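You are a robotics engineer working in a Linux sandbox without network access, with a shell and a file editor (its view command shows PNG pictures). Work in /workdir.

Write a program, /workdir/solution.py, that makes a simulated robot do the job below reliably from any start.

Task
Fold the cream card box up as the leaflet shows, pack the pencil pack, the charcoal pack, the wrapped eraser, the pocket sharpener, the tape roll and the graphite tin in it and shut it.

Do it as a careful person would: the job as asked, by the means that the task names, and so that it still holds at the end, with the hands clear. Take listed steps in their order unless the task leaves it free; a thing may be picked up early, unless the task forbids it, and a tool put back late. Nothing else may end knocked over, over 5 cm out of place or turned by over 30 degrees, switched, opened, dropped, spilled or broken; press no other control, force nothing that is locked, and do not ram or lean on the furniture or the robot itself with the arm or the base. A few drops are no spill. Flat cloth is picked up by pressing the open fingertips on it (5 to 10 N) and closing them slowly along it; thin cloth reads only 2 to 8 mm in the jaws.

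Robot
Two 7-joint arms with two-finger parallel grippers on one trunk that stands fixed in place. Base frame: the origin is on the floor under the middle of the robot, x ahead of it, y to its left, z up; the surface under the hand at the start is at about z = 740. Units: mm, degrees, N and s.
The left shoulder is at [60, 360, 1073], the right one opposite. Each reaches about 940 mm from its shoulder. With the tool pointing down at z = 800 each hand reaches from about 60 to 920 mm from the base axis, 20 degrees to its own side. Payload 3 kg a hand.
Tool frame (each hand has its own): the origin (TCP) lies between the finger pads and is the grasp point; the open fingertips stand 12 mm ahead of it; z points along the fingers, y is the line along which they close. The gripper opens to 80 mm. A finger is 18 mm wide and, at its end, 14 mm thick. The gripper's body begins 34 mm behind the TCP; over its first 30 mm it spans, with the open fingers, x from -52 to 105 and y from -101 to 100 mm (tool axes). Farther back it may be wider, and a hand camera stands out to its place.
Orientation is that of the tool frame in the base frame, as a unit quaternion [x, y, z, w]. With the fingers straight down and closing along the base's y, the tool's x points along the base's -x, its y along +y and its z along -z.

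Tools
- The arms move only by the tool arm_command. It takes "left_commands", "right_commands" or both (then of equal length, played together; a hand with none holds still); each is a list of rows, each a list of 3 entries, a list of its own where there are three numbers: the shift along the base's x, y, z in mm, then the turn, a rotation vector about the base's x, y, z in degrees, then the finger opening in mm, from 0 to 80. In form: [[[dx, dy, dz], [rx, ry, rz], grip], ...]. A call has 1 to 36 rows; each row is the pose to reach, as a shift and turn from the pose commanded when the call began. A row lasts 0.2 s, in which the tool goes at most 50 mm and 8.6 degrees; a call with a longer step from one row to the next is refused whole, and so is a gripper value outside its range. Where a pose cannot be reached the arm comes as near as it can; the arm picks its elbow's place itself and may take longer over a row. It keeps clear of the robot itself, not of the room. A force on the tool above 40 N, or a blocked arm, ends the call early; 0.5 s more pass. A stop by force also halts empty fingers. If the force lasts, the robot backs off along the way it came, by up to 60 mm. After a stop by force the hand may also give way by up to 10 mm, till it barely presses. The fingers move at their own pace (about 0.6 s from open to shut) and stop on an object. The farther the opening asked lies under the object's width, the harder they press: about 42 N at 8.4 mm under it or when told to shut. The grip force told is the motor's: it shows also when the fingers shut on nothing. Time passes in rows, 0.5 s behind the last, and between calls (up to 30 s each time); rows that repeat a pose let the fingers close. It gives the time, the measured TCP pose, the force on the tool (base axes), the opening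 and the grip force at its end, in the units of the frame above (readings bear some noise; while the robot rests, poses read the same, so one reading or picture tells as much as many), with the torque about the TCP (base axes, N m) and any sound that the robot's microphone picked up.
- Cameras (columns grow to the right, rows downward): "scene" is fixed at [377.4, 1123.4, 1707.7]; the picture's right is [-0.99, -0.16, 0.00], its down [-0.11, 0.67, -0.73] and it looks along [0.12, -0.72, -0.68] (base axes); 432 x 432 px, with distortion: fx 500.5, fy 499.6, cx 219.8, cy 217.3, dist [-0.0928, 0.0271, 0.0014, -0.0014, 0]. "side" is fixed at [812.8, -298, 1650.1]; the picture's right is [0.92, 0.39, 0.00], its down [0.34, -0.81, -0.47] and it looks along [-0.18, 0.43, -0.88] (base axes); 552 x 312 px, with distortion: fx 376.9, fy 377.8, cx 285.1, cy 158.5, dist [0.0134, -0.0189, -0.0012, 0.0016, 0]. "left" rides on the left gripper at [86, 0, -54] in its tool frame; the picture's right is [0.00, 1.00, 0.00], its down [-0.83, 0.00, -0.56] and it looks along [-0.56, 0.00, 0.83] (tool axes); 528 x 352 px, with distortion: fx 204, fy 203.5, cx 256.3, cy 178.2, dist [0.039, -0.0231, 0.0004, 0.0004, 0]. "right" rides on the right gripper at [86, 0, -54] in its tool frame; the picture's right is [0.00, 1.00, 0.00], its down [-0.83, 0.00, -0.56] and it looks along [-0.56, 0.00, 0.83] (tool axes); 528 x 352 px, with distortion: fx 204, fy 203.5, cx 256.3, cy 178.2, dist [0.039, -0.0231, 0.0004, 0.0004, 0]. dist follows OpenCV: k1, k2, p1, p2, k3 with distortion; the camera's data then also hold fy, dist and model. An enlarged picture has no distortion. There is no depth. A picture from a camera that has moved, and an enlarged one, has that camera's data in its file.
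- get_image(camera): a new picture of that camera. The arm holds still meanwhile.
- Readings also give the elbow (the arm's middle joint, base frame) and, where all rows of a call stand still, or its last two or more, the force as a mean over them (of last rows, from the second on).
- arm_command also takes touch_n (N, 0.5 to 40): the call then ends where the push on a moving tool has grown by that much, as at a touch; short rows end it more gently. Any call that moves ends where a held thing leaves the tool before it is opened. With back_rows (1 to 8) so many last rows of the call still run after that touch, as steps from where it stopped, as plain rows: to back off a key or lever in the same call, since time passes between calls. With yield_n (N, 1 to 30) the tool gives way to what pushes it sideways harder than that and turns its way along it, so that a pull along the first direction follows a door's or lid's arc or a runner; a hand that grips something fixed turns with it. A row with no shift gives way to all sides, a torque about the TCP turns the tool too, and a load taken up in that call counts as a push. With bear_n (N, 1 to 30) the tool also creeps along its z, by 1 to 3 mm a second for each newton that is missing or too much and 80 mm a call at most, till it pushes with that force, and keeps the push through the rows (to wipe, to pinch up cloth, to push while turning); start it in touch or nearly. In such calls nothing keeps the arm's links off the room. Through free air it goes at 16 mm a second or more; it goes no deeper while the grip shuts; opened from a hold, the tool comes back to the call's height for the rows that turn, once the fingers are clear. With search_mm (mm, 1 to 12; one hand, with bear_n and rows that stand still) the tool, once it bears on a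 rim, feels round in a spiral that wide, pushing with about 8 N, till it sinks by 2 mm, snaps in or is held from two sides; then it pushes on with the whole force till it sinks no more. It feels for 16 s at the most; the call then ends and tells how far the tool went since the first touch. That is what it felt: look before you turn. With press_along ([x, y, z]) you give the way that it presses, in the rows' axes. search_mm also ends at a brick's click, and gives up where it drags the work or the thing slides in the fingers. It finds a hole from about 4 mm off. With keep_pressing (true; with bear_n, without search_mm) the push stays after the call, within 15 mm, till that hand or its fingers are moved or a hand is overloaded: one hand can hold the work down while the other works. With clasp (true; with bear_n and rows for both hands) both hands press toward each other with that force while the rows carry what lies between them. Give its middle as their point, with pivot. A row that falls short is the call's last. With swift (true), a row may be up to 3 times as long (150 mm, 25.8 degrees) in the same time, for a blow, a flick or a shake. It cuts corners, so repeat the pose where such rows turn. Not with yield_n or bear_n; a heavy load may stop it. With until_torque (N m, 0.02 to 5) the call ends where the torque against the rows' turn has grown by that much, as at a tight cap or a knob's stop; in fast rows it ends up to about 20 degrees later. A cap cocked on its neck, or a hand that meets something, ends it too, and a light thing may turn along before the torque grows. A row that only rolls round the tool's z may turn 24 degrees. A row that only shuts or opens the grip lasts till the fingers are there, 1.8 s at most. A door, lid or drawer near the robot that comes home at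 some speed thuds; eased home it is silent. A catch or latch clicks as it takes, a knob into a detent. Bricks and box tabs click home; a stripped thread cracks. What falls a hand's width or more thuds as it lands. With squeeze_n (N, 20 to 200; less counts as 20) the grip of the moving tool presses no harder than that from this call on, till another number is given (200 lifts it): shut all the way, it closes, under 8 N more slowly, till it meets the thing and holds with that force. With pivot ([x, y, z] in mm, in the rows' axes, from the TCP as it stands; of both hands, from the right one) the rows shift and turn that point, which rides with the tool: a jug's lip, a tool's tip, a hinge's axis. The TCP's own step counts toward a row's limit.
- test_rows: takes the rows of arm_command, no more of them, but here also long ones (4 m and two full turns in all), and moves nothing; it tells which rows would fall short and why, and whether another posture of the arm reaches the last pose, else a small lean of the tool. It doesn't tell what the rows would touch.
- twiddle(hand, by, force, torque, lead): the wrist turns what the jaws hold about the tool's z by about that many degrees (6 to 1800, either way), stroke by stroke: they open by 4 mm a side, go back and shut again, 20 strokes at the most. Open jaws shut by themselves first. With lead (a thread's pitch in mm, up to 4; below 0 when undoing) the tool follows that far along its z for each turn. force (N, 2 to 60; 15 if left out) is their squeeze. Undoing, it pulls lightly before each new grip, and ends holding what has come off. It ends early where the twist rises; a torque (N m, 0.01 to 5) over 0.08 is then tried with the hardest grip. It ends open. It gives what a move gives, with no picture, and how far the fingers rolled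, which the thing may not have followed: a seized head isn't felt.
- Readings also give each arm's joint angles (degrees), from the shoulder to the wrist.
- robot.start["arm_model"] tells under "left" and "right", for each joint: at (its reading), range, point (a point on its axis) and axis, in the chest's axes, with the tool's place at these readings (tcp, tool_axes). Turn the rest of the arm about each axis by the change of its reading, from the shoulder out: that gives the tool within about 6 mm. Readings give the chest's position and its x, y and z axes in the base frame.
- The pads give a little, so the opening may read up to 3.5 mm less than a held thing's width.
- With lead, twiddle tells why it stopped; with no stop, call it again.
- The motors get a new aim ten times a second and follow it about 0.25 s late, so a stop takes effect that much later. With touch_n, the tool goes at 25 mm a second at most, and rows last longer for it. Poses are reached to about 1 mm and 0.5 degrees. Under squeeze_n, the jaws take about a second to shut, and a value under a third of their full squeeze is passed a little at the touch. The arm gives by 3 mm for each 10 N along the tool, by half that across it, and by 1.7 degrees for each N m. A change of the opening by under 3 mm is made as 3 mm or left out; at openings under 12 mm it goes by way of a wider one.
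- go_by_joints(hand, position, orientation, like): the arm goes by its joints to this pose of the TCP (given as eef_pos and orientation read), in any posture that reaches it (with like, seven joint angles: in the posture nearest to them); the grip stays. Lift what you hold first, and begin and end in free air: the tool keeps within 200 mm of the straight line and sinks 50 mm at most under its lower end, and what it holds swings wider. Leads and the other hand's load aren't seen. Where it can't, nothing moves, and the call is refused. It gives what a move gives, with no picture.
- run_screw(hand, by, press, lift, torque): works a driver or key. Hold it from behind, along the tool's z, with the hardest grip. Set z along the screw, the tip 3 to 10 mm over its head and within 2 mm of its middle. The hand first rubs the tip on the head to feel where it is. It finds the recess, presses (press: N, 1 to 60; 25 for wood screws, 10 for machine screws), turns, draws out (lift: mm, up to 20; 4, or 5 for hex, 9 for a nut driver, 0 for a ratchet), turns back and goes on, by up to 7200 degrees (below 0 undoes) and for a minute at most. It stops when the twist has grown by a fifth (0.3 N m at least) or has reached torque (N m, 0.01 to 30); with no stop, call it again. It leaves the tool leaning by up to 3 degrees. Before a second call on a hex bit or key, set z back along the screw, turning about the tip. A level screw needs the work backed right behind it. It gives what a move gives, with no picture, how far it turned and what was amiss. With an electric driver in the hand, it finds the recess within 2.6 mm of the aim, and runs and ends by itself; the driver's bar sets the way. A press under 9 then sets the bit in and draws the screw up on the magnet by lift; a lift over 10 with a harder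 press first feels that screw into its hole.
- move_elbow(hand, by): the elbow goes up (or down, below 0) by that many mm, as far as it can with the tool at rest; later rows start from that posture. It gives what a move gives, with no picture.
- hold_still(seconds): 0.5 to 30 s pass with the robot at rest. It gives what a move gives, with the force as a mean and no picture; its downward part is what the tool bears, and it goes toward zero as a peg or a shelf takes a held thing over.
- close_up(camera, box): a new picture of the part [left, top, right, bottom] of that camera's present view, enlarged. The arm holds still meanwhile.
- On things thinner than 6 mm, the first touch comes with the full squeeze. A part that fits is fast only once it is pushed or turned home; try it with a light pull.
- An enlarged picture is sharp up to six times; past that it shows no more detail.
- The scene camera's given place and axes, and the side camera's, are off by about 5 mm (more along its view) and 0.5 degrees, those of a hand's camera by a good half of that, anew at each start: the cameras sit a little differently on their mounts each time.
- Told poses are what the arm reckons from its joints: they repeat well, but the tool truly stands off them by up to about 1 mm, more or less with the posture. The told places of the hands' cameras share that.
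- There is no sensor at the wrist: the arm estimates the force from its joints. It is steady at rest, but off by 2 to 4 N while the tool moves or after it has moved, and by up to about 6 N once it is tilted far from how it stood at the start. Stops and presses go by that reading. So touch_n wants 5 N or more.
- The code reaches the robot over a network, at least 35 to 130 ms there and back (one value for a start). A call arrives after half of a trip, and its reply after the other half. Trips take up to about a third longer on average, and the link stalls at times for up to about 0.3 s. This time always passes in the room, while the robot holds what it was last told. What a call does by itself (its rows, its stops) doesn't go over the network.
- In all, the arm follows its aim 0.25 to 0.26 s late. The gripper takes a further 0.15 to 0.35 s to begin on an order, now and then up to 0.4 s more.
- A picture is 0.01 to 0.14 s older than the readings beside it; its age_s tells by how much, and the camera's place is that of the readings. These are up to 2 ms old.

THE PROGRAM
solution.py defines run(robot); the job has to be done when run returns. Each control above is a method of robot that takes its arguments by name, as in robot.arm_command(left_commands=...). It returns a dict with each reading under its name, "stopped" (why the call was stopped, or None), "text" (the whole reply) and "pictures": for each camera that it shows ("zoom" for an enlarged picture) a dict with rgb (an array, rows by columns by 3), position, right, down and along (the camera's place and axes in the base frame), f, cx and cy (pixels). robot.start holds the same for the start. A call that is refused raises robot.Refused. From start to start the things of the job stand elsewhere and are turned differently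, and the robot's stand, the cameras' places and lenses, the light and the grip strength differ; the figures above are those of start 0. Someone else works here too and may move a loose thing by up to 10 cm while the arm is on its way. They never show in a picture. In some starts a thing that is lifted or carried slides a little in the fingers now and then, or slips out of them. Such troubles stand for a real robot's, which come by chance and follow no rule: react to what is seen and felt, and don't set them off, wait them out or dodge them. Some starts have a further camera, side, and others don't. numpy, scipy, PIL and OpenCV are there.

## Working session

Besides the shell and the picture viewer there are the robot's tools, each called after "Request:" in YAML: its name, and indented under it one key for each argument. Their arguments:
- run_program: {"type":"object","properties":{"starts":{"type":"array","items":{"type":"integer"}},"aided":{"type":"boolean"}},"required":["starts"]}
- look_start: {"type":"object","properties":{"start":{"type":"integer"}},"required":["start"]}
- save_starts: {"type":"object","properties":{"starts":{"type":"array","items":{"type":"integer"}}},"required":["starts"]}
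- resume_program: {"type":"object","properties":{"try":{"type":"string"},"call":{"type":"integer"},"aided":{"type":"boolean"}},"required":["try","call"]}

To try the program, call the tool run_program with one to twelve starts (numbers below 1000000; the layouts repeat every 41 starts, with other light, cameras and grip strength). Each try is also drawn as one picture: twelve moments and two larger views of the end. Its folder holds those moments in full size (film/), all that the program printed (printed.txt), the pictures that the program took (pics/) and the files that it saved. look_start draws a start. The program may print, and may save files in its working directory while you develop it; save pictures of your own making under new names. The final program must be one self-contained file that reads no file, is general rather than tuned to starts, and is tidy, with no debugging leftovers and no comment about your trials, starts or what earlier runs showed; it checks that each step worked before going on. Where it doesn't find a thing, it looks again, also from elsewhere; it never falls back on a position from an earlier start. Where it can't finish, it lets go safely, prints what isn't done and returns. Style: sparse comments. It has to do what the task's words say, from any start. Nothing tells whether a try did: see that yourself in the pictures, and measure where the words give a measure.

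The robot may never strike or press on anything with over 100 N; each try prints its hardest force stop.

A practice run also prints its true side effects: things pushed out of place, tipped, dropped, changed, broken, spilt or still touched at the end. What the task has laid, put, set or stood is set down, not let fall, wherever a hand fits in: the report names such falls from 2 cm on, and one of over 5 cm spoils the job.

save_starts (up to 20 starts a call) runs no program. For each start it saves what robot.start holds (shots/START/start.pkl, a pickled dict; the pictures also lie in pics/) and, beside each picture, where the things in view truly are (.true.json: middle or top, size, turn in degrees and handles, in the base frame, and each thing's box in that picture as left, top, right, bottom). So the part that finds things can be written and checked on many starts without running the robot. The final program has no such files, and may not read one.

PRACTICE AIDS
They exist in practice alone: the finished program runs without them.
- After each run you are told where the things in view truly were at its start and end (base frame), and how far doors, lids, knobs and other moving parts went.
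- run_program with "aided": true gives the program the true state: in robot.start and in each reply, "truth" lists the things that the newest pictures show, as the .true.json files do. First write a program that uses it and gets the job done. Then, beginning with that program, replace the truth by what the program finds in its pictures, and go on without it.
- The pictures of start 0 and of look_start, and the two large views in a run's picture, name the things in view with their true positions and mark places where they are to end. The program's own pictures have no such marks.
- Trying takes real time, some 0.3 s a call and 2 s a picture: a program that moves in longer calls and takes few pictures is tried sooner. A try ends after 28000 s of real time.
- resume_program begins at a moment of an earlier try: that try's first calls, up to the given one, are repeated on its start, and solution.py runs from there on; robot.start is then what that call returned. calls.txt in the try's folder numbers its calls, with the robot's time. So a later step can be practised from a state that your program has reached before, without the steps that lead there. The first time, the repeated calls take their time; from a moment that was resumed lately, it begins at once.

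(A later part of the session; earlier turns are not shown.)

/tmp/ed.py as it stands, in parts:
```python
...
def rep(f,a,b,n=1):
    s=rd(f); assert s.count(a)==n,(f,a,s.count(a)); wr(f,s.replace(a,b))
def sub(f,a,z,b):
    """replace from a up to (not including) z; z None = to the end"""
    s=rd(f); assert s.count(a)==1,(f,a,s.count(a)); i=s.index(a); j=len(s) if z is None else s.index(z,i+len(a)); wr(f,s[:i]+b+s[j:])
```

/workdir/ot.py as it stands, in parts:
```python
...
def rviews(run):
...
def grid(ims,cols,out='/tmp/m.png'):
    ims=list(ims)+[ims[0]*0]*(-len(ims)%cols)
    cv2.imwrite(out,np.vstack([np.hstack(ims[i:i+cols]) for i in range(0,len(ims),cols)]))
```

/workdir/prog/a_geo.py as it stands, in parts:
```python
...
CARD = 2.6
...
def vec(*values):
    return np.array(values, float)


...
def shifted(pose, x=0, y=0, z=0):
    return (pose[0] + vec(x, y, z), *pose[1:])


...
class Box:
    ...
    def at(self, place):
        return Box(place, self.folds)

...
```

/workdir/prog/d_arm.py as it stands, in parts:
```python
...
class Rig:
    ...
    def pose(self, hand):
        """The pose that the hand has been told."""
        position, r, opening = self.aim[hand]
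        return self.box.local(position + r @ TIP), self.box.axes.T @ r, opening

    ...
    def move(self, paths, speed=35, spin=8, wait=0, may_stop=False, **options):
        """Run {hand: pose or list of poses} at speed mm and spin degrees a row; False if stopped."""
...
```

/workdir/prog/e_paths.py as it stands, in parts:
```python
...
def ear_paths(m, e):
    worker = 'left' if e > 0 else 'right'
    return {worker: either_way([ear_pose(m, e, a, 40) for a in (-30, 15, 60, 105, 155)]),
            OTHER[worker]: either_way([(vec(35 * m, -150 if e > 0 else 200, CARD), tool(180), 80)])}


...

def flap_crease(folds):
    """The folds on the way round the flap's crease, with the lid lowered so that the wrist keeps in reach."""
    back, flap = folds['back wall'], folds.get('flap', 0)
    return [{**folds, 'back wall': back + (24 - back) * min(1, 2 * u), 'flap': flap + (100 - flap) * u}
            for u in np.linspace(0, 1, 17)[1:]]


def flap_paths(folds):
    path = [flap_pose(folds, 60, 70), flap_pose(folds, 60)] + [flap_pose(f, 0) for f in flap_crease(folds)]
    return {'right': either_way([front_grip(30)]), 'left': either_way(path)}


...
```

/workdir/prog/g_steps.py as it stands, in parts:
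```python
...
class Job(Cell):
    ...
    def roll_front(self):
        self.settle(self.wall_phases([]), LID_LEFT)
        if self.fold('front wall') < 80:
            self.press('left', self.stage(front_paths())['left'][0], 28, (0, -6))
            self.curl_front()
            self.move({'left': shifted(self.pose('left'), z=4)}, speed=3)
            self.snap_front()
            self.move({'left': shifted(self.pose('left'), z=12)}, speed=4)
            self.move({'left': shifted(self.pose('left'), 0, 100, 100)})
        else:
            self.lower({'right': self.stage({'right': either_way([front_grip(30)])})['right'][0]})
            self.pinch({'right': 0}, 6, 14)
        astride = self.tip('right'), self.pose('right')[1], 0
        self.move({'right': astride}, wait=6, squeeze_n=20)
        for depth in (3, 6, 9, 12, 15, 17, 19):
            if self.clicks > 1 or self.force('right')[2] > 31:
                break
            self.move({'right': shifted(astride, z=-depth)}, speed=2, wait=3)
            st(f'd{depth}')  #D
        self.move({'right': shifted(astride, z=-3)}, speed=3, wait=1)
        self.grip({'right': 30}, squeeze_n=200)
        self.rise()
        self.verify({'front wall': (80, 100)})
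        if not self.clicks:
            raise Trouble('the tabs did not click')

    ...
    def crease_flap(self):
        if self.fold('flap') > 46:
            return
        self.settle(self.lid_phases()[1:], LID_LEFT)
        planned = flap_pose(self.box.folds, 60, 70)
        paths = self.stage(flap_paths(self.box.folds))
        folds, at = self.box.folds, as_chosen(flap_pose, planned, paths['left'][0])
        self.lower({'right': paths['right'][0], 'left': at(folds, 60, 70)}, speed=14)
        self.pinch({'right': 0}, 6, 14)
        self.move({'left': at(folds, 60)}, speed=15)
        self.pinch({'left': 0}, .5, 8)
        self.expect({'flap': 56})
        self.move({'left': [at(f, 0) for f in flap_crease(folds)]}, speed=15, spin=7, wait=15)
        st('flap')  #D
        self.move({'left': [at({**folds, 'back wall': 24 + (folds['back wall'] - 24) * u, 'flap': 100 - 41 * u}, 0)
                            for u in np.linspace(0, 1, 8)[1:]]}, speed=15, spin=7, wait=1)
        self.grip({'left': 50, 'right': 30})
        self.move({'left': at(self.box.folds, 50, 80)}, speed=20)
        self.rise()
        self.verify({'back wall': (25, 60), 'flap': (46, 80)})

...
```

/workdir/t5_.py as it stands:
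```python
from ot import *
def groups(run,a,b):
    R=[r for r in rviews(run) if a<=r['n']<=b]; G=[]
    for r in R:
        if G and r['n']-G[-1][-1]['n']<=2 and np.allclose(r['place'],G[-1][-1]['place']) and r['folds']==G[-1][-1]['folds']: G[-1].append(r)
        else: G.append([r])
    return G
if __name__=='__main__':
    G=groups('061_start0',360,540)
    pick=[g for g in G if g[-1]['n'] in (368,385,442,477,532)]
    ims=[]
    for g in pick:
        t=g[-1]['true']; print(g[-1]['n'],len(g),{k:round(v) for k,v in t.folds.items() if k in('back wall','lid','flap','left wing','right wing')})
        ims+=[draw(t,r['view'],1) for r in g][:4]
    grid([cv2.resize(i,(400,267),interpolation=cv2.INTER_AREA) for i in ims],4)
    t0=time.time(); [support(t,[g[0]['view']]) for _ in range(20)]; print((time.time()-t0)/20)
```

```bash
cd /workdir && cat ot.py | head -60; ls runs/066_start47/ runs/066_start47/film; grep -n "" runs/066_start47/calls.txt | sed -n 345,372p | cut -c1-160
```

```text
import pickle,json,time,sys,glob,os
for f in sorted(glob.glob('/workdir/prog/[a-z]_*.py')): exec(''.join(l for l in open(f) if not l.rstrip().endswith('#D')))
np.set_printoptions(precision=1,suppress=True,linewidth=200)
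def shot(s):
    st=pickle.load(open(f'/workdir/shots/{s}/start.pkl','rb')); T={}
    for f in glob.glob(f'/workdir/shots/{s}/pics/*.true.json'): T.update({t['name']:t for t in json.load(open(f))['things']})
    V=[]
    for h in HANDS:
        R=Rotation.from_quat(st[h+'_orientation']).as_matrix()
        V.append(View(st['pictures'][h],h))
        for k in SIDE: V[-1].hide((finger_points(k,80)+TIP)@R.T+st[h+'_eef_pos'])
    t=T['cream card box']
    return st,T,V,Box((*t['centre'][:2],t['yaw']))
def rviews(run):
    d=sorted(glob.glob(f'/workdir/runs/{run}*'))[0]; R=pickle.load(open(d+'/views.pkl','rb'))
    F=[f for f in sorted(glob.glob(d+'/pics/*.png'),key=lambda f:int(os.path.basename(f).split('_')[0])) if not os.path.basename(f).startswith('000') and f.endswith(('left.png','right.png'))]
    F=F[-len(R):] if len(F)>len(R) else F
    REP={}
    for l in open(d+'/replies.txt'):
        j=json.loads(l); REP[j['n']]=j
    ST=shot(int(d.split('start')[-1])%41%40)[0]
    for r,f in zip(R,F):
        r['picture']['rgb']=cv2.imread(f)[...,::-1]; r['file']=f
        r['box']=Box(r['place'],r['folds'])
        class Fake:
            start=ST
            def get_image(s,camera): return {'pictures':{camera:r['picture']}}
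        rig=Rig(Fake()); rig.last=REP[r['n']-1] if 'left_eef_pos' in REP.get(r['n']-1,{}) else REP[max(k for k in REP if k<r['n'] and 'left_eef_pos' in REP[k])]
        rig.trims[r['hand']]=r['trim']; r['view']=rig.view(r['hand']); r['tipz']=r['tip'][2]-740
        t=r['truth'].get('cream card box')
        if t: r['true']=Box((*t['centre'][:2],t['yaw']),{k[15:].replace('lid wing','wing').replace('lid flap','flap'):v['now'] for k,v in r['truth'].items() if 'now' in v})
    return R
def draw(box,v,k=2):
    im=cv2.resize((v.rgb-5).clip(0,255).astype(np.uint8)[...,::-1],None,fx=k,fy=k,interpolation=cv2.INTER_CUBIC)
    im[cv2.resize(v.free,None,fx=k,fy=k)==0]//=2
    e=Edges(box,v); o,s=e.search(2)
    for uv,a,b in zip(e.uv,o,s): cv2.circle(im,tuple((((uv+.5)*k-.5)*16).astype(int)),20,(0,160,0) if abs(a)<1.2 and b>.05 else (0,0,255),-1,cv2.LINE_AA,4)
    return im
def grid(ims,cols,out='/tmp/m.png'):
    ims=list(ims)+[ims[0]*0]*(-len(ims)%cols)
    cv2.imwrite(out,np.vstack([np.hstack(ims[i:i+cols]) for i in range(0,len(ims),cols)]))
runs/066_start47/:
calls.txt
film
film.png
log.txt
pics
printed.txt
replies.txt
solution.py
states.pkl
views.pkl

runs/066_start47/film:
00_0s.png
01_37s.png
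02_75s.png
03_102s.png
04_147s.png
05_191s.png
06_271s.png
07_342s.png
08_496s.png
09_620s.png
10_811s.png
11_902s.png
345:345 650.4 s get_image
346:346 650.6 s get_image
347:347 650.9 s get_image
348:348 655.0 s go_by_joints
349:349 657.8 s go_by_joints
350:350 658.9 s arm_command
351:351 659.0 s get_image
352:352 659.2 s get_image
353:353 660.8 s arm_command
354:354 662.8 s arm_command
355:355 664.8 s arm_command
356:356 666.8 s arm_command
357:357 669.9 s arm_command
358:358 671.7 s arm_command
359:359 679.5 s arm_command
360:360 681.7 s arm_command
361:361 686.4 s arm_command
362:362 688.0 s arm_command
363:363 690.0 s arm_command
364:364 690.1 s get_image
365:365 690.3 s get_image
366:366 700.5 s go_by_joints
367:367 703.5 s go_by_joints
368:368 703.6 s get_image
369:369 703.7 s get_image
370:370 705.7 s go_by_joints
371:371 708.2 s go_by_joints
372:372 708.3 s get_image
```

```bash
cd /workdir && cat > /tmp/v.py <<'E'
from ot import *
R=rviews('066_start47')
sel=[r for r in R if r['n'] in (351,352,364,365,368,372)]
print([(r['n'],r['file']) for r in sel])
grid([cv2.resize(r['picture']['rgb'][...,::-1],None,fx=1.5,fy=1.5) for r in sel],2)
E
python3 /tmp/v.py; python3 - <<'E'
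import json
for l in open('/workdir/runs/066_start47/replies.txt'):
    j=json.loads(l)
    if j['n'] in (357,358,359,360,361,362): print(j['n'],[(t['name'][15:],t['now']) for t in j['truth'] if 'now' in t], j['left_wrist_force'], j['right_wrist_force'])
E
grep -i "back wall\|lid\b" runs/066_start47/printed.txt | head
```

```text
[(351, '/workdir/runs/066_start47/pics/396_left.png'), (352, '/workdir/runs/066_start47/pics/397_right.png'), (364, '/workdir/runs/066_start47/pics/410_left.png'), (365, '/workdir/runs/066_start47/pics/411_right.png'), (368, '/workdir/runs/066_start47/pics/414_left.png'), (372, '/workdir/runs/066_start47/pics/418_left.png')]
357 [('inner wall', 100.3), ('wall top', 80.1), ('front wall', 89.6), ('lid flap', 0.0), ('left front ear', 89.6), ('right front ear', 89.6), ('lid', 4.0), ('left side', 90.0)] [-2.2, 3.2, 1.3] [0.4, 0.1, -0.1]
358 [('inner wall', 100.3), ('wall top', 80.2), ('front wall', 90.0), ('lid flap', 1.3), ('left front ear', 89.6), ('right front ear', 89.6), ('lid', 9.7), ('left side', 90.0)] [-2.5, 2.9, 0.8] [-0.3, -0.4, -2.4]
359 [('inner wall', 100.3), ('wall top', 80.1), ('front wall', 89.6), ('left front ear', 89.6), ('right front ear', 89.6), ('left side', 88.8), ('right side', 90.0), ('right back ear', 83.9)] [-1.5, 1.9, 2.2] [-1.1, -0.2, -2.8]
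360 [('inner wall', 100.3), ('wall top', 80.1), ('front wall', 89.6), ('left front ear', 89.6), ('right front ear', 89.6), ('left side', 88.8), ('right side', 90.0), ('right back ear', 83.8)] [-1.3, 1.9, 2.2] [-0.7, -0.1, -2.8]
361 [('inner wall', 100.3), ('wall top', 80.1), ('front wall', 89.6), ('left front ear', 89.6), ('right front ear', 89.6), ('lid flap', 1.2), ('left side', 88.8), ('right side', 90.0)] [-1.8, 1.2, 3.8] [-0.6, -0.9, -2.3]
362 [('inner wall', 99.1), ('wall top', 79.8), ('front wall', 89.5), ('left front ear', 89.6), ('right front ear', 89.6), ('lid flap', 1.2), ('left side', 88.8), ('right side', 90.0)] [-1.8, 1.3, 3.7] [-0.4, -0.3, -2.4]
not done: raise the lid the back wall stands at 5 degrees
```

View /tmp/m.png

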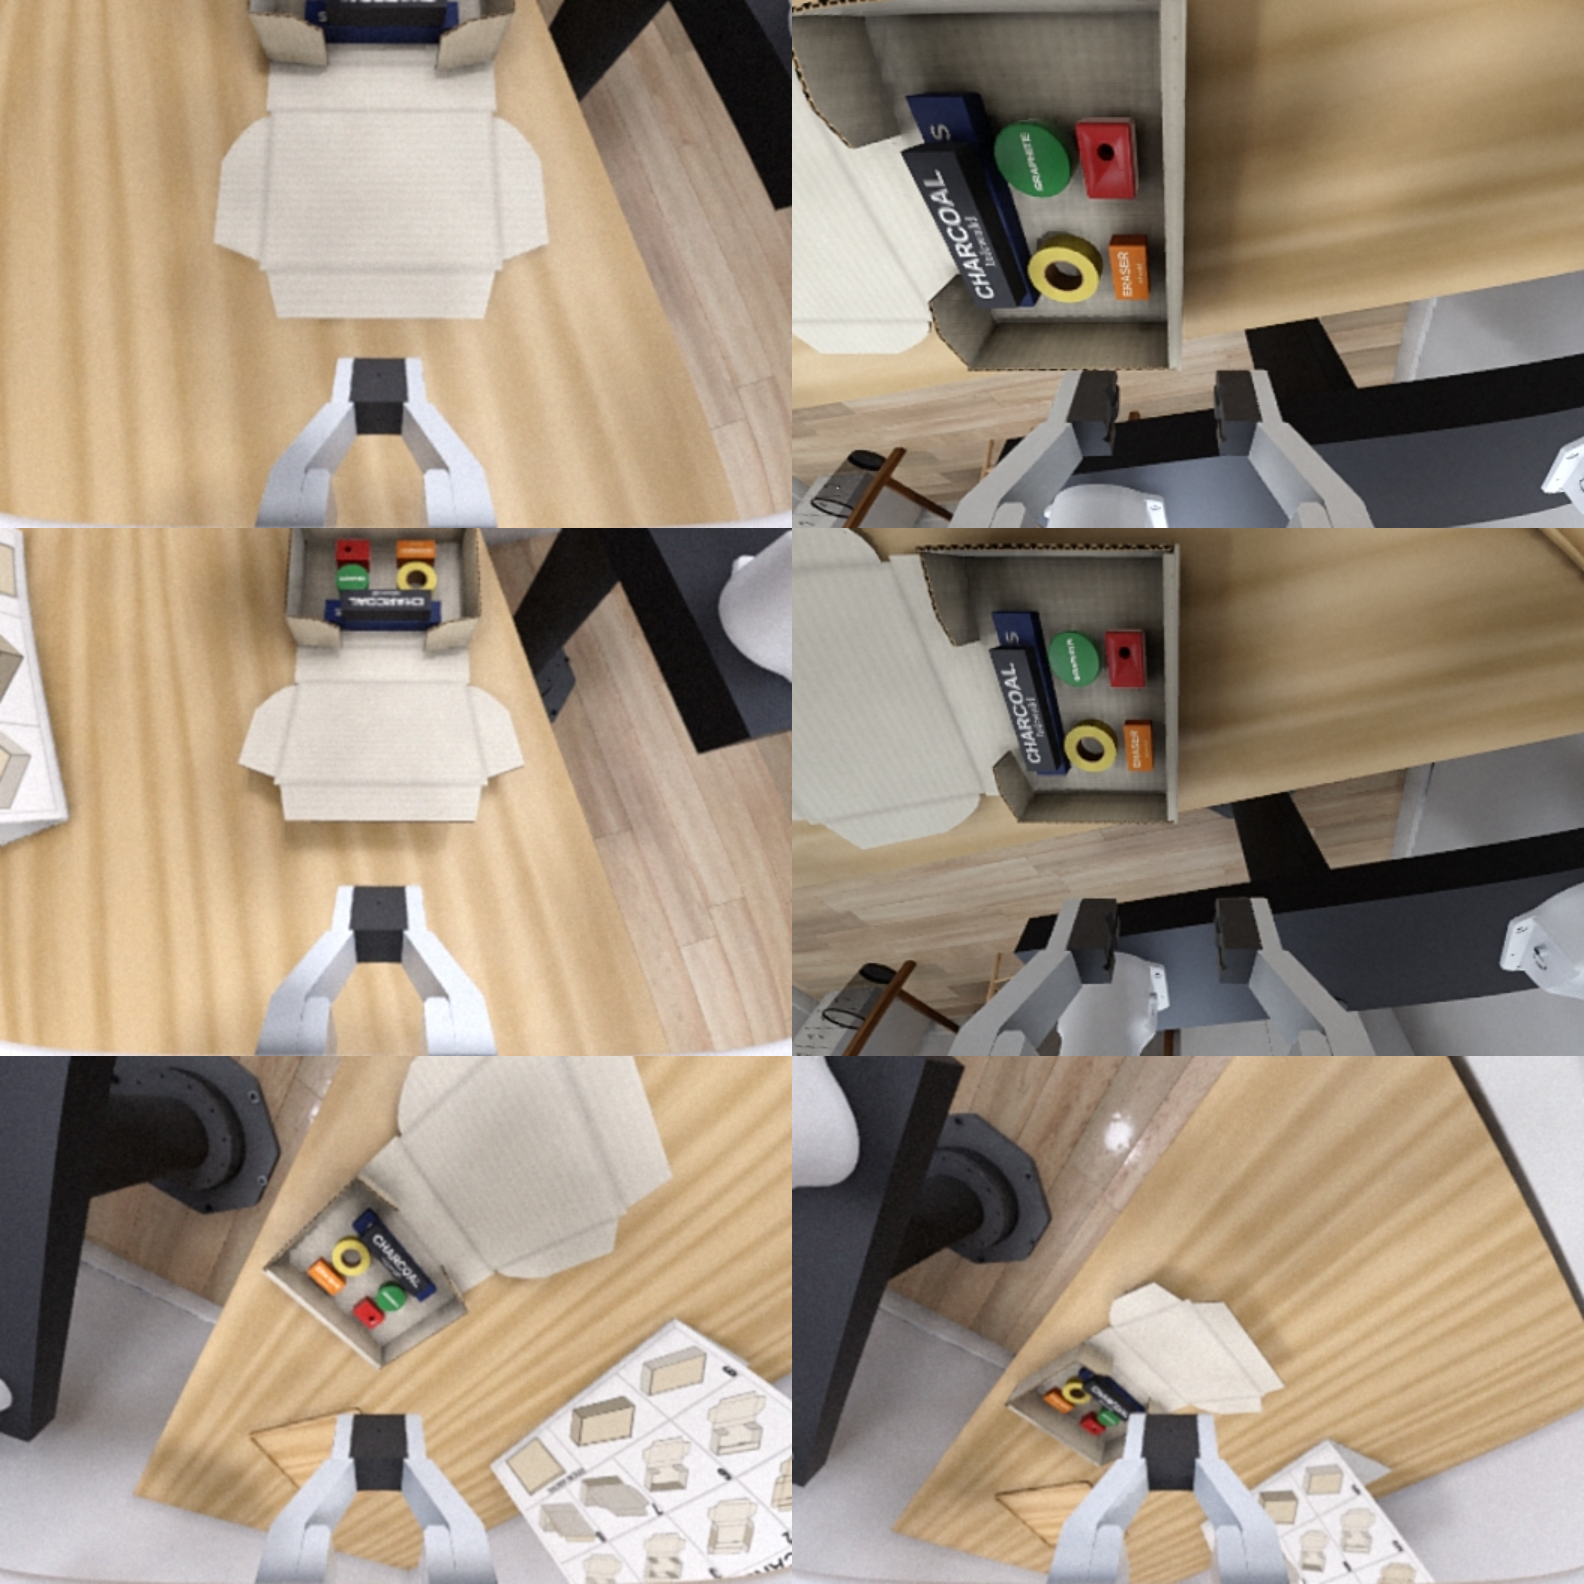

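```bash
cd /workdir && cat > /tmp/ts.py <<'E'
import json,sys
S={'right side': 'Rs', 'left side': 'Ls', 'right back ear': 'RB','left back ear': 'LB','back wall': 'bw', 'lid': 'lid'}
for run in sys.argv[1:]:
    print(run); last={}
    for l in open(f'/workdir/runs/{run}/replies.txt'):
        j=json.loads(l)
        d={S[t['name'][15:]]:t['now'] for t in j.get('truth') or [] if 'now' in t and t['name'][15:] in S}
        ch={k:v for k,v in d.items() if abs(v-last.get(k,-99))>.5}
        last.update(ch)
        if ch and j['n']>130 and j['n']<400: print(f"{j['n']}:",' '.join(f'{k}={v}' for k,v in ch.items()),end=' | ')
    print()
E
python3 /tmp/ts.py 066_start47 066_start42 066_start44; grep -n "=====" runs/066_start47/log.txt | cut -c1-70 | tr '\n' ';'; grep -n "=====" runs/066_start42/log.txt | cut -c1-70| tr '\n' ';'
```

```text
066_start47
135: RB=-33.9 Rs=90.7 bw=-0.0 | 136: RB=147.4 Rs=91.5 | 138: RB=88.0 bw=-0.7 | 139: RB=84.1 | 140: bw=-0.1 | 157: Ls=90.0 | 186: lid=0.6 Rs=90.0 bw=-0.8 | 208: bw=0.0 lid=-0.0 | 229: bw=0.6 | 230: bw=1.3 | 231: bw=0.7 | 255: bw=-0.0 LB=77.9 | 357: lid=4.0 | 358: lid=9.7 | 359: Ls=88.8 | 366: lid=18.7 bw=3.1 LB=78.9 | 383: lid=21.2 | 392: lid=20.1 | 
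066_start42
151: RB=147.4 Rs=91.3 | 153: RB=88.6 bw=-0.8 | 154: RB=84.0 | 155: bw=-0.1 | 170: lid=1.0 bw=-1.4 Ls=89.8 | 171: lid=0.0 Ls=90.5 bw=0.1 | 192: lid=2.2 Rs=89.4 bw=-2.9 | 194: lid=0.0 | 200: bw=-0.0 | 221: Ls=89.4 | 222: Rs=90.1 Ls=90.1 | 241: LB=80.7 | 352: lid=4.7 | 353: lid=9.7 | 354: lid=35.6 | 356: Ls=88.8 | 358: lid=16.1 | 363: bw=32.2 RB=84.8 LB=86.8 | 
066_start44
131: RB=-33.6 | 132: RB=147.5 Rs=91.3 | 134: RB=87.9 | 135: RB=84.0 | 152: lid=1.9 Ls=89.3 bw=-2.5 | 154: lid=0.5 | 160: bw=-0.5 | 174: lid=2.1 Rs=89.3 bw=-2.7 | 176: lid=0.0 | 182: bw=-0.0 | 202: Rs=90.1 Ls=90.1 | 222: LB=82.4 | 341: lid=4.4 | 342: lid=9.6 | 343: lid=12.2 | 345: Ls=89.2 | 347: lid=0.3 | 373: RB=85.4 | 382: LB=85.9 | 387: bw=37.2 | 388: lid=-0.5 bw=38.2 | 390: lid=0.8 bw=36.7 | 391: lid=1.7 bw=35.5 | 395: lid=-0.2 bw=37.3 | 
1:  0     0 ===== 0 find the box and the goods (real 0 cpu 1);10: 14    22 ===== 1 fold side 1 (real 53 cpu 11);21: 45    86 ===== 2 fold side 2 (real 153 cpu 21);32: 77   152 ===== 3 fold the left back ear (real 251 cpu 28);52:120   232 ===== 4 fold the right back ear (real 370 cpu 40);60:142   278 ===== 5 fold the left front ear (real 438 cpu 42);73:171   324 ===== 6 fold the right front ear (real 517 cpu 51);86:200   377 ===== 7 roll the front wall over (real 603 cpu 63);111:244   473 ===== 8 pack the pencil pack (real 753 cpu 67);121:262   505 ===== 9 pack the charcoal pack (real 797 cpu 69);132:279   533 ===== 10 pack the wrapped eraser (real 836 cpu 71);143:296   565 ===== 11 pack the pocket sharpener (real 878 cpu 72);154:313   592 ===== 12 pack the tape roll (real 912 cpu 73);164:330   622 ===== 13 pack the graphite tin (real 947 cpu 74);174:347   650 ===== 14 raise the lid (real 983 cpu 75);1:  0     0 ===== 0 find the box and the goods (real 0 cpu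 0);10: 14    22 ===== 1 fold side 1 (real 57 cpu 11);21: 47    87 ===== 2 fold side 2 (real 146 cpu 18);39: 94   178 ===== 3 fold the left back ear (real 275 cpu 27);59:136   253 ===== 4 fold the right back ear (real 386 cpu 38);67:157   296 ===== 5 fold the left front ear (real 450 cpu 40);75:177   328 ===== 6 fold the right front ear (real 511 cpu 42);83:198   363 ===== 7 roll the front wall over (real 567 cpu 44);104:239   443 ===== 8 pack the pencil pack (real 697 cpu 48);115:257   475 ===== 9 pack the charcoal pack (real 739 cpu 50);126:274   501 ===== 10 pack the wrapped eraser (real 779 cpu 52);136:291   530 ===== 11 pack the pocket sharpener (real 819 cpu 53);146:308   558 ===== 12 pack the tape roll (real 856 cpu 55);156:325   585 ===== 13 pack the graphite tin (real 892 cpu 56);166:342   610 ===== 14 raise the lid (real 923 cpu 59);172:360   651 ===== 15 fold the flap (real 1014 cpu 67);
```

```bash
cd /workdir && for d in runs/066_start4* runs/066_start5[05] runs/063_start1[06]; do echo "${d#runs/} "; awk '/=====/{s=$4} s>=3&&s<=6&&(/ ear   /||/ stage /)' $d/log.txt | sed -E 's/ +/ /g; s/\. / /g; s/box.*\/0//' | cut -c1-170; done | head -90
```

```text
066_start42 
 94 178 stage 29 [ 31 31 15 105 -11 45 52.]
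107 202 stage 6 [ 2 -8 0 161 0 26 107.] [ 33 21 15 122 -9 38 69.]
123 235 ear L[-80.7 31.8 27.8][ 2.3 -1 1.7]2 R[ -34.2 -148.5 1.7][ 1 0.1 20.2]80  LB=152 LF=-34 Ls=88 RF=-35
136 253 stage 12 [-46 46 60 110 -49 55 -97.] [ 27 26 15 114 -10 42 64.]
152 290 ear L[76.5 38.4 27.8][-10.5 15.9 4.5]2 R[ 38.1 -149.8 2.1][ 3.3 -2.5 20.7]77  LB=87 RB=147 RF=-35 Rs=91
157 296 stage 17 [ 42 21 15 121 -9 38 17.] [-36 9 30 141 -8 31 -14.]
172 322 ear L[-33.5 199.6 3.3][ 0.1 -0.9 20.7]80 R[-78.6 -34.2 27.8][ 0.9 -5.9 1.9]3  LB=87 LF=151 Ls=90
177 328 stage 13 [ 37 39 0 90 -0 51 -69.] [-18 17 15 128 -7 36 -12.]
193 357 ear L[ 35.8 199.5 3.5][-1.1 -1.1 22.7]80 R[ 79.3 -30.6 28.8][-1 6.1 -1.2]2 box[0.3 0.5]0.2/1 RB=84 RF=152 Rs=89 bw=-3 lid=2
066_start44 
 81 155 stage 15 [-51 21 45 129 -25 38 79.] [ 42 33 15 103 -11 46 -64.]
 98 190 ear L[-80.9 35.5 29 ][-1.5 10.1 -0.7]2 R[ -34.8 -148.7 1.8][ 0 -2.3 21.3]79 box[-0.8 2.2]-0.5/1 LB=151 LF=-34 Ls=89 RF=-34
103 196 stage 25 [ 5 26 15 113 -10 42 63.]
116 219 stage 9 [ -50 45 60 110 -49 55 -101.] [ 30 30 15 107 -11 45 66.]
133 254 ear L[76.1 38.9 28.2][-11.2 17.4 1.4]2 R[ 38.2 -150.3 2.3][ 3 -4.4 21.9]78  LB=86 RB=148 RF=-34 Rs=91
138 260 stage 15 [ 44 25 15 116 -10 41 17.] [-41 8 30 142 -8 31 -17.]
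153 288 ear L[-35.4 200.2 2.9][-2.9 -0.8 21.5]80 R[-80.3 -31.2 28.3][ 3.2 3.6 -0.2]3 box[-1 1.]0.5/1 LB=86 LF=152 Ls=89 bw=-2 lid=2
158 294 stage 9 [ 40 43 0 84 -0 54 -68.] [-22 16 15 129 -7 35 -14.]
175 323 ear L[ 35.2 200.4 3.1][-1.2 0.1 20.5]80 R[ 78.6 -30.4 27.3][-0.3 7 0.9]3 box[-0.2 0.1]0.8/1 RB=84 RF=151 Rs=89 bw=-3 lid=2
066_start45 
 78 153 stage 8 [-46 26 60 132 -36 40 76.] [ 1 29 60 129 -39 42 -188.]
 95 191 ear L[-80.4 33.7 27.3][0.7 2.9 0.2]2 R[ -35.4 -149.2 1.6][ 3.8 -3 19.5]80  LB=151 LF=-34 Ls=89 RF=-34
109 213 stage 40 [ 41 36 15 97 -12 49 56.]
121 238 stage 12 [-46 46 60 110 -49 55 -97.] [ 28 26 15 114 -10 41 64.]
137 268 ear L[75.6 37.5 26.8][-11.9 10.7 0.1]3 R[ 38.3 -151.1 2.3][ 4.7 -5.6 18.6]79  LB=86 RB=147 RF=-34 Rs=91 fw=-2 wt=1
142 274 stage 17 [ 42 21 15 122 -9 38 17.] [-36 9 30 141 -8 31 -13.]
157 304 ear L[-34.1 200.9 3.2][-0.5 -3.5 21.3]80 R[-79.8 -33.2 28.3][-1.9 -6.1 -1.7]3  LB=86 LF=151 Ls=90
162 310 stage 13 [ 37 38 0 91 -0 50 -69.] [-18 17 15 128 -7 36 -12.]
178 338 ear L[ 35.2 200.9 3.3][ 0.5 -3.8 21.1]80 R[ 78.5 -31.8 27.5][-2.9 0.9 -2.7]3  RB=84 RF=151 Rs=90 bw=-1
066_start47 
 77 152 stage 30 [ 35 31 15 105 -11 45 76.]
 91 182 stage 6 [ 3 -8 0 162 -0 26 108.] [ 33 21 15 122 -9 38 68.]
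107 215 ear L[-80.1 32.6 27.4][ 1.3 -1.3 -0.6]2 R[ -34.1 -148.5 1.7][-2.6 -1.4 20.2]80  LB=152 LF=-34 Ls=88 RF=-34
120 232 stage 12 [-46 45 60 110 -49 55 -97.] [ 27 26 15 114 -10 41 63.]
137 271 ear L[76.2 37.8 27.5][-13.2 12.5 2.8]2 R[ 38.5 -150.9 1.6][ 4.9 -1.9 20.5]78  LB=87 RB=147 RF=-34 Rs=92
142 278 stage 16 [ 42 21 15 122 -9 38 16.] [-36 8 30 142 -8 31 -13.]
158 307 ear L[-35 199.2 3.1][-1.2 -0.1 20.1]80 R[-80 -32.9 28.5][0.6 0.6 3.2]3  LB=87 LF=152 Ls=90
171 324 stage 13 [ 38 38 0 92 0 50 -69.] [-18 16 15 130 -7 35 -12.]
187 360 ear L[ 35.4 200.2 3.2][-3 -1.9 21 ]80 R[ 79.3 -32.7 27.9][-4 0.1 2 ]3  RB=84 RF=151 Rs=90
066_start48 
 79 151 stage 27 [ 12 20 15 123 -8 38 32.]
 92 179 stage 10 [ 3 -2 0 154 0 27 107.] [ 30 25 15 116 -10 41 66.]
109 210 ear L[-80.2 34.1 28 ][0.8 5 0.3]2 R[ -34.2 -149.4 1.9][-0.2 -2 21.2]80  LB=152 LF=-33 Ls=89 RF=-33
114 217 stage 13 [-42 52 60 100 -52 61 -98.] [ 26 30 15 106 -11 45 61.]
131 248 ear L[76.8 39.2 27.6][-10.8 16.8 5 ]2 R[ 37.3 -149.7 2.2][ 3 -5.8 20.2]78  LB=87 RB=148 RF=-33 Rs=92
136 254 stage 18 [ 39 24 15 117 -9 40 14.] [-36 14 30 134 -13 34 -10.]
152 283 ear L[-34.3 199.8 2.7][-1.5 0.2 21.3]80 R[-79.9 -31.6 28.6][ 2.2 2.4 -1.3]3  LB=87 LF=152 Ls=90 bw=-1
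157 288 stage 12 [ 36 44 0 82 -0 55 -70.] [-18 22 15 120 -9 39 -11.]
173 317 ear L[ 35.5 199.3 3.1][-1.3 -1.4 21.2]80 R[ 78.4 -31 28.1][-1 5.3 1.8]3 box[ 0.2 -0.4]0.3/1 RB=84 RF=152 Rs=90 bw=-4 lid=3
066_start50 
 79 144 stage 6 [-55 22 60 135 -32 38 69.] [ 64 22 0 120 0 39 -35.]
 95 177 ear L[-79.9 33.3 27.6][-3.2 0.8 2.1]2 R[ -35.8 -149.2 1.4][ 0.2 -2 20.7]80  LB=152 LF=-35 Ls=89 RF=-34
100 183 stage 44 [ 46 45 15 81 -13 56 55.]
113 203 stage 12 [-46 46 60 110 -49 55 -97.] [ 27 26 15 113 -10 42 63.]
129 232 ear L[75.8 37.4 26.9][-15.2 14 5.1]2 R[ 37.8 -150.4 2 ][ 6.5 -5.6 19.3]78  LB=86 RB=148 RF=-34 Rs=90 fw=-2 wt=2
134 238 stage 17 [ 42 21 15 121 -9 39 18.] [-36 9 30 141 -8 31 -14.]
150 268 ear L[-35.4 200.2 2.7][-2.2 -2.1 22 ]80 R[-79.3 -32.4 28.1][-0.9 2.8 0.9]3  LB=86 LF=152 Ls=90
155 274 stage 12 [ 37 38 0 92 0 50 -68.] [-18 17 15 128 -7 36 -13.]
171 302 ear L[ 36.3 199.7 2.6][-4.4 -0.1 22.9]80 R[ 79.2 -31.6 28 ][-1.1 3.5 0.7]3 box[0.4 0.4]-0.5/1 RB=84 RF=152 Rs=90 bw=-3 lid=2
066_start55 
 93 174 stage 25 [ 49 58 15 58 -14 66 63.]
106 196 stage 6 [ 2 -8 0 162 -0 26 108.] [ 33 21 15 121 -9 38 68.]
123 229 ear L[-79.8 35 28.9][0.3 7.6 2.5]2 R[ -35 -148.4 1.6][-0.6 -2.3 21.5]79  LB=151 LF=-33 Ls=90 RF=-34
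128 234 stage 13 [-46 46 60 110 -49 55 -97.] [ 27 26 15 113 -10 42 63.]
145 266 ear L[76.9 38.5 27.8][-12.4 15.1 1.2]2 R[ 38.4 -150.9 2 ][ 2.5 -8.4 21.7]79  LB=86 RB=147 RF=-34 Rs=90 fw=-1 wt=1
150 273 stage 16 [ 42 20 15 123 -8 38 15.] [-36 7 30 143 -7 31 -13.]
165 299 ear L[-34.9 200.1 3.3][-3.3 -0.1 19.4]80 R[-80.1 -31.5 28.2][ 1.2 2.6 -1 ]3  LB=86 LF=152 Ls=90 bw=-1
170 305 stage 14 [ 37 38 0 91 0 50 -70.] [-18 16 15 130 -7 35 -11.]
186 333 ear L[ 34.9 200.6 3.5][-1.2 -1.5 21 ]80 R[ 78.4 -31.1 28.7][-1.6 2.8 0.8]2  RB=84 RF=151 Rs=89 bw=-2 lid=2
063_start10 
 81 153 stage 31 [ 50 26 15 114 -10 41 -35.]
 94 177 stage 7 [-25 -9 30 162 10 26 -80.] [ 33 20 15 122 -8 38 69.]
111 206 ear L[-76.2 38.4 27.8][11.7 18.6 -1.5]2 R[ -36.4 -150.1 2.1][ -6.6 -11.3 22.6]78  LB=147 LF=-35 Ls=91 RF=-34 fw=-1
116 212 stage 12 [-46 46 60 110 -49 55 -98.] [ 27 25 15 115 -10 41 64.]
134 246 ear L[76 37.9 27.5][-11.5 16 2.2]2 R[ 38.2 -149.6 2.1][ 4.9 -4.4 22.9]78  LB=84 RB=147 RF=-34 Rs=90 fw=-2 wt=1
139 252 stage 17 [ 42 21 15 122 -8 38 18.] [-36 9 30 142 -8 31 -14.]
155 280 ear L[-34.5 199.5 3.1][ 0.3 0.5 21 ]80 R[-79.2 -33.5 28.6][ 0.8 -2 1.1]3  LB=84 LF=151 Ls=90
160 286 stage 12 [ 37 37 0 93 0 50 -68.] [-18 17 15 128 -7 36 -12.]
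176 315 ear L[ 35.6 199.8 3.2][ 1.1 2.4 19.4]80 R[ 79.1 -32.5 28.2][ 0.4 -0.5 0.2]3  RB=84 RF=152 Rs=90
063_start16 
126 240 stage 29 [ 31 31 15 105 -11 45 51.]
139 262 stage 6 [ 2 -8 0 162 -0 26 107.] [ 33 21 15 122 -9 38 69.]
155 294 ear L[-80 33.2 28.3][-0.3 3.6 3.5]2 R[ -34.8 -148.6 1.9][-1 -1.1 21.2]79  LB=152 LF=-35 Ls=90 RF=-34
160 300 stage 12 [-46 45 60 110 -49 55 -97.] [ 28 26 15 114 -10 41 63.]
177 332 ear L[77 39.8 28.4][-12.7 17.3 5.2]2 R[ 37.6 -150.2 2.3][ 1.9 -4.8 22 ]78  LB=87 RB=147 RF=-34 Rs=91 fw=-2 wt=1
182 338 stage 15 [ 42 20 15 123 -8 38 16.] [-36 7 30 143 -7 31 -13.]
198 368 ear L[-36.4 200.9 2.9][-3 1.2 21.1]80 R[-80.2 -31.7 29.2][ 1.3 3.9 -0.2]2 box[-0.4 -0.9]0.1/1 LB=87 LF=153 Ls=90 bw=-2 lid=2
203 374 stage 13 [ 38 38 0 92 -0 50 -69.] [-18 15 15 130 -7 35 -12.]
220 402 ear L[ 34.3 199.8 2.9][-1.9 -0.5 21.9]80 R[ 79.6 -31.7 28.9][-1.6 5 1.9]2  RB=84 RF=152 Rs=89
```

```bash
cd /workdir && cat /tmp/ed.py; cat t6_.py; cat dry.py; nproc
```

```text
def rd(f): return open('/workdir/prog/'+f).read()
def wr(f,s): open('/workdir/prog/'+f,'w').write(s)
def rep(f,a,b,n=1):
    s=rd(f); assert s.count(a)==n,(f,a,s.count(a)); wr(f,s.replace(a,b))
def sub(f,a,z,b):
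    """replace from a up to (not including) z; z None = to the end"""
    s=rd(f); assert s.count(a)==1,(f,a,s.count(a)); i=s.index(a); j=len(s) if z is None else s.index(z,i+len(a)); wr(f,s[:i]+b+s[j:])
from t5_ import *
K=('back wall','lid','flap','left wing','right wing')
def one(a):
    run,n,exp,names=a
    g=[g for g in groups(run,n-8,n) if g[-1]['n']==n][0]; t=g[-1]['true']; V=[r['view'] for r in g]
    b=g[-1]['box'].folded(dict(zip(K,exp))); t0=time.process_time()
    f=fit(b,V,names)
    return run,n,len(V),'exp',exp,'fit',[round(f.folds.get(k,0)) for k in K],'true',[round(t.folds.get(k,0)) for k in K],(f.place-t.place),np.array(support(f,V)),f'{time.process_time()-t0:.0f}s'
A=[('061_start0',368,(39,1,0,0,0),K[:2]),('061_start0',368,(0,0,0,0,0),K[:2]),('061_start0',385,(39,0,0,0,0),K[:3]),('061_start0',442,(39,0,55,95,95),K),('061_start0',477,(59,34,55,88,98),K),
('061_start0',490,(59,34,55,88,98),K),('061_start0',532,(88,92,88,88,98),K[:2]),('061_start25',547,(59,34,55,98,98),K[:2]),('061_start25',547,(88,92,88,98,98),K[:2]),('061_start25',565,(47,33,55,98,98),K),('061_start2',434,(39,0,55,95,95),K),('061_start25',437,(39,0,55,95,95),K)]
if __name__=='__main__':
    from multiprocessing import Pool
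    with Pool(2) as P:
        for r in P.imap(one,A): print(*r)
"""kinematic dry run: dry.py [-v] starts..."""
import pickle,json,time,sys,glob,os,traceback
for f in sorted(glob.glob('/workdir/prog/[a-z]_*.py')): exec(compile(''.join(l if not l.rstrip().endswith('#D') or "log('  s" in l and 'spot' not in l or "log('  r" in l or "log('  n" in l or "log('  go" in l or 'TROUBLE' in l else '\n' for l in open(f)),f,'exec'))
np.set_printoptions(precision=1,suppress=True,linewidth=200)
OUT=[]
def log(*a): OUT.append(' '.join(map(str,a)))
def st(*a): pass
LAY={'pencil pack':(0,95),'charcoal pack':(-10,33),'wrapped eraser':(-48,-28),'pocket sharpener':(48,-28),'tape roll':(-48,-92),'graphite tin':(48,-92)}
class Refused(Exception): pass
class Fake:
    Refused=Refused
    def __init__(s,st):
        s.start=st; s.arms={h:Arm(st,h) for h in HANDS}; s.q={h:vec(*st[h+'_joint angles']) for h in HANDS}
        s.cmd={h:(vec(*st[h+'_eef_pos']),Rotation.from_quat(st[h+'_orientation']).as_matrix()) for h in HANDS}
        s.g={h:80 for h in HANDS}; s.t=0; s.reset()
    def reset(s): s.room=99; s.gap=999
    def reply(s,text=''):
        r={'stopped':None,'text':text,'time_s':s.t}
        for h in HANDS:
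            p,R=s.cmd[h]; r[h+'_eef_pos']=p.tolist(); r[h+'_orientation']=Rotation.from_matrix(R).as_quat().tolist()
            r[h+'_joint angles']=s.q[h].tolist(); r[h+'_grip_width']=s.g[h]; r[h+'_wrist_force']=[0,0,0]
        return r
    def arm_command(s,left_commands=None,right_commands=None,**k):
        C={h:c for h,c in zip(HANDS,(left_commands,right_commands)) if c}; c0=dict(s.cmd); n=len(next(iter(C.values()))); assert n<=36
        text=''
        for i in range(n):
            for h,c in C.items():
                d,t,g=c[i]; assert 0<=g<=80,g
                p,R=c0[h][0]+d,turn(t)@c0[h][1]
                assert norm(p-s.cmd[h][0])<=50,norm(p-s.cmd[h][0]); assert norm(rotvec(R@s.cmd[h][1].T))<=8.6
                q=s.arms[h].follow(s.q[h],p,R)
                if q is None or s.arms[h].room(q)<-5: text='out of reach'; log('OUT OF REACH',h,p,q); break
                s.q[h]=q; s.cmd[h]=p,R; s.g[h]=g; s.room=min(s.room,s.arms[h].room(q))
            if text=='out of reach': break
            if i%3==0 or i==n-1: 
                g_=gap(*(s.arms[h].balls(s.q[h]) for h in HANDS)); s.gap=min(s.gap,g_)
                if g_<7: log('  GAP',f'{g_:.0f}',sys._getframe(3).f_code.co_name,sys._getframe(3).f_lineno,sys._getframe(4).f_lineno,list(C),*[s.cmd[h][0].round() for h in HANDS])
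        s.t+=.2*n+.65; text=text or ('click' if k.get('squeeze_n')==20 else '')
        return s.reply(text)
    def go_by_joints(s,hand,position,orientation,like):
        R=Rotation.from_quat(orientation).as_matrix(); q=s.arms[hand].follow(vec(*like),vec(*position),R)
        if q is None: raise Refused('no')
        s.t+=1+abs(q-s.q[hand]).max()/40; s.q[hand]=q; s.cmd[hand]=vec(*position),R
        return s.reply()
class Dry(Job):
    def glance(s,*n): return 0,s.box
    def look_over(s):
        x,y,_=s.box.place; s.lookout('left',(min(x,600)-40,max(y+80,20),1050),125); s.lookout('right',(min(x,600)-40,min(y-80,160),1050),235)
    def spot(s,*a): return True
    def view(s,h): return None
    def width(s,h):
        g=s.last[h+'_grip_width']
        return g if g else {'take':30,'put':30,'snap_front':9}.get(sys._getframe(1).f_code.co_name,0)
    def pinch(s,o,*a,**k): s.grip(o,wait=4,**k)
    def lift(s,*a):
        try: Job.lift(s,*a[:3],a[3][:1],*a[4:])
        except Trouble as t:
            if 'pad' not in str(t): raise
    def press(s,*a):
        try: Job.press(s,*a)
        except Trouble as t:
            if 'held down' not in str(t): raise
def mk(n):
    st=pickle.load(open(f'/workdir/shots/{n}/start.pkl','rb')); T={}
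    for f in glob.glob(f'/workdir/shots/{n}/pics/*.true.json'): T.update({t['name']:t for t in json.load(open(f))['things']})
    j=Dry(Fake(st)); t=T['cream card box']; j.box=Box((*t['centre'][:2],t['yaw']))
    t=T.get('goods tray'); known={25:(690,-260,84)}
    tray=Box((*t['centre'][:2],t['yaw']) if t else known.get(n,(560,j.box.place[1]-400 if j.box.place[1]>60 else -380,20)))
    j.places={g:vec(*tray.world((*LAY[g.name],5)),tray.place[2]) for g in GOODS}
    j.surround=S=Surround([],View(st['pictures']['scene']),{},j.box,[j.places[g] for g in GOODS])
    tall=np.zeros((len(S.XS),len(S.YS)),np.uint8); tall[S.XS>max(790,S.edge+520,j.box.rim()[:,0].max()+35)]=1; tall[:,S.YS<min(-560,S.wall)]=1
    S.room=np.minimum(cv2.distanceTransform(1-tall,cv2.DIST_L2,5),100)*S.CELL
    return j
def one(n):
    OUT.clear(); j=mk(n); t0=time.process_time(); R=j.robot; summ=[]; 
    sl=j.slide
    def slide(t): summ.append(f'>{t[0]:.0f},{t[1]:.0f},{t[2]:.0f}'); sl(t)
    j.slide=slide
    for i,(what,step) in enumerate(j.steps()):
        if i==0 or i>=int(os.environ.get('LAST',99)): continue
        R.reset(); log('==',i,what,f'{R.t:.0f}'); c=time.process_time()
        try: j.persist(step,tries=1)
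        except Trouble as t: summ.append(f'!!{i}:{t}'); break
        except Exception: summ.append(traceback.format_exc()[-700:]); break
        log(f'   room {R.room:.0f} gap {R.gap:.0f} cpu {time.process_time()-c:.0f}')
        if R.room<2 or R.gap<6: summ.append(f'[{i}:r{R.room:.0f}g{R.gap:.0f}]')
    return n,f'edge {j.surround.edge:.0f} t {R.t:.0f} cpu {time.process_time()-t0:.0f}',' '.join(summ),'\n'.join(OUT)
if __name__=='__main__':
    from multiprocessing import Pool
    v='-v' in sys.argv; N=[int(a) for a in sys.argv[1:] if a!='-v'] or range(40)
    with Pool(2) as P:
        for r in P.imap(one,N): print(*r[:3],'\n'+r[3] if v else '',flush=True)
2
```

```bash
cd /workdir && cat t5_.py; python3 - <<'E'
exec(open('/tmp/ed.py').read())
rep('e_paths.py',"vec(35 * m, -150 if e > 0 else 200, CARD)","vec(-25 * m, -160, CARD) if e > 0 else vec(35 * m, 200, CARD)")
rep('g_steps.py',"self.move({'left': shifted(self.pose('left'), 0, 100, 100)})","self.move({'left': [shifted(self.pose('left'), z=42), shifted(self.pose('left'), 0, 100, 100)]})")
sub('e_paths.py',"def flap_crease(folds):","def flap_paths",'''def flap_crease(folds):
    """The folds on the way round the flap's crease, with the lid lowered so that the wrist keeps in reach."""
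    back, lid, flap = (folds.get(name, 0) for name in ('back wall', 'lid', 'flap'))
    return [{'back wall': back + (24 - back) * down, 'lid': lid * (1 - down), 'flap': flap + (100 - flap) * u}
            for u in np.linspace(0, 1, 17)[1:] for down in [min(1, 2 * u)]]


''')
rep('g_steps.py',"""[at({**folds, 'back wall': 24 + (folds['back wall'] - 24) * u, 'flap': 100 - 41 * u}, 0)
                            for u in np.linspace(0, 1, 8)[1:]]""","""[at({'back wall': 24 + (folds['back wall'] - 24) * u, 'lid': folds['lid'] * u, 'flap': 100 - 41 * u}, 0)
                            for u in np.linspace(0, 1, 8)[1:]]""")
E
(OMP_NUM_THREADS=1 LAST=8 timeout 560 python3 dry.py 0 1 2 3 4 5 6 7 8 9 10 11 12 13 14 15 > /tmp/dry1.txt 2>&1; cat /tmp/dry1.txt)
```

```text
from ot import *
def groups(run,a,b):
    R=[r for r in rviews(run) if a<=r['n']<=b]; G=[]
    for r in R:
        if G and r['n']-G[-1][-1]['n']<=2 and np.allclose(r['place'],G[-1][-1]['place']) and r['folds']==G[-1][-1]['folds']: G[-1].append(r)
        else: G.append([r])
    return G
if __name__=='__main__':
    G=groups('061_start0',360,540)
    pick=[g for g in G if g[-1]['n'] in (368,385,442,477,532)]
    ims=[]
    for g in pick:
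        t=g[-1]['true']; print(g[-1]['n'],len(g),{k:round(v) for k,v in t.folds.items() if k in('back wall','lid','flap','left wing','right wing')})
        ims+=[draw(t,r['view'],1) for r in g][:4]
    grid([cv2.resize(i,(400,267),interpolation=cv2.INTER_AREA) for i in ims],4)
    t0=time.time(); [support(t,[g[0]['view']]) for _ in range(20)]; print((time.time()-t0)/20)
0 edge 337 t 339 cpu 10 >520,240,-15 
1 edge 362 t 366 cpu 11 >520,200,-90 >520,200,-15 
2 edge 312 t 351 cpu 8 >520,200,-15 
3 edge 367 t 348 cpu 9 >520,240,-15 
4 edge 282 t 340 cpu 9 >520,200,-15 
5 edge 282 t 340 cpu 9 >520,200,-15 
6 edge 372 t 340 cpu 9 >520,200,-15 
7 edge 422 t 350 cpu 9 >520,200,0 
8 edge 272 t 342 cpu 9 >520,200,-15 
9 edge 252 t 343 cpu 9 >520,200,-15 
10 edge 287 t 344 cpu 9 [2:r15g5] >520,200,-15 
11 edge 372 t 394 cpu 15 >520,200,-90 >520,200,-15 
12 edge 297 t 348 cpu 9 >520,200,-15 
13 edge 392 t 349 cpu 9 >520,200,-15 
14 edge 267 t 346 cpu 9 >520,200,-15 
15 edge 212 t 388 cpu 17 >480,200,-90 >520,200,-15 
```

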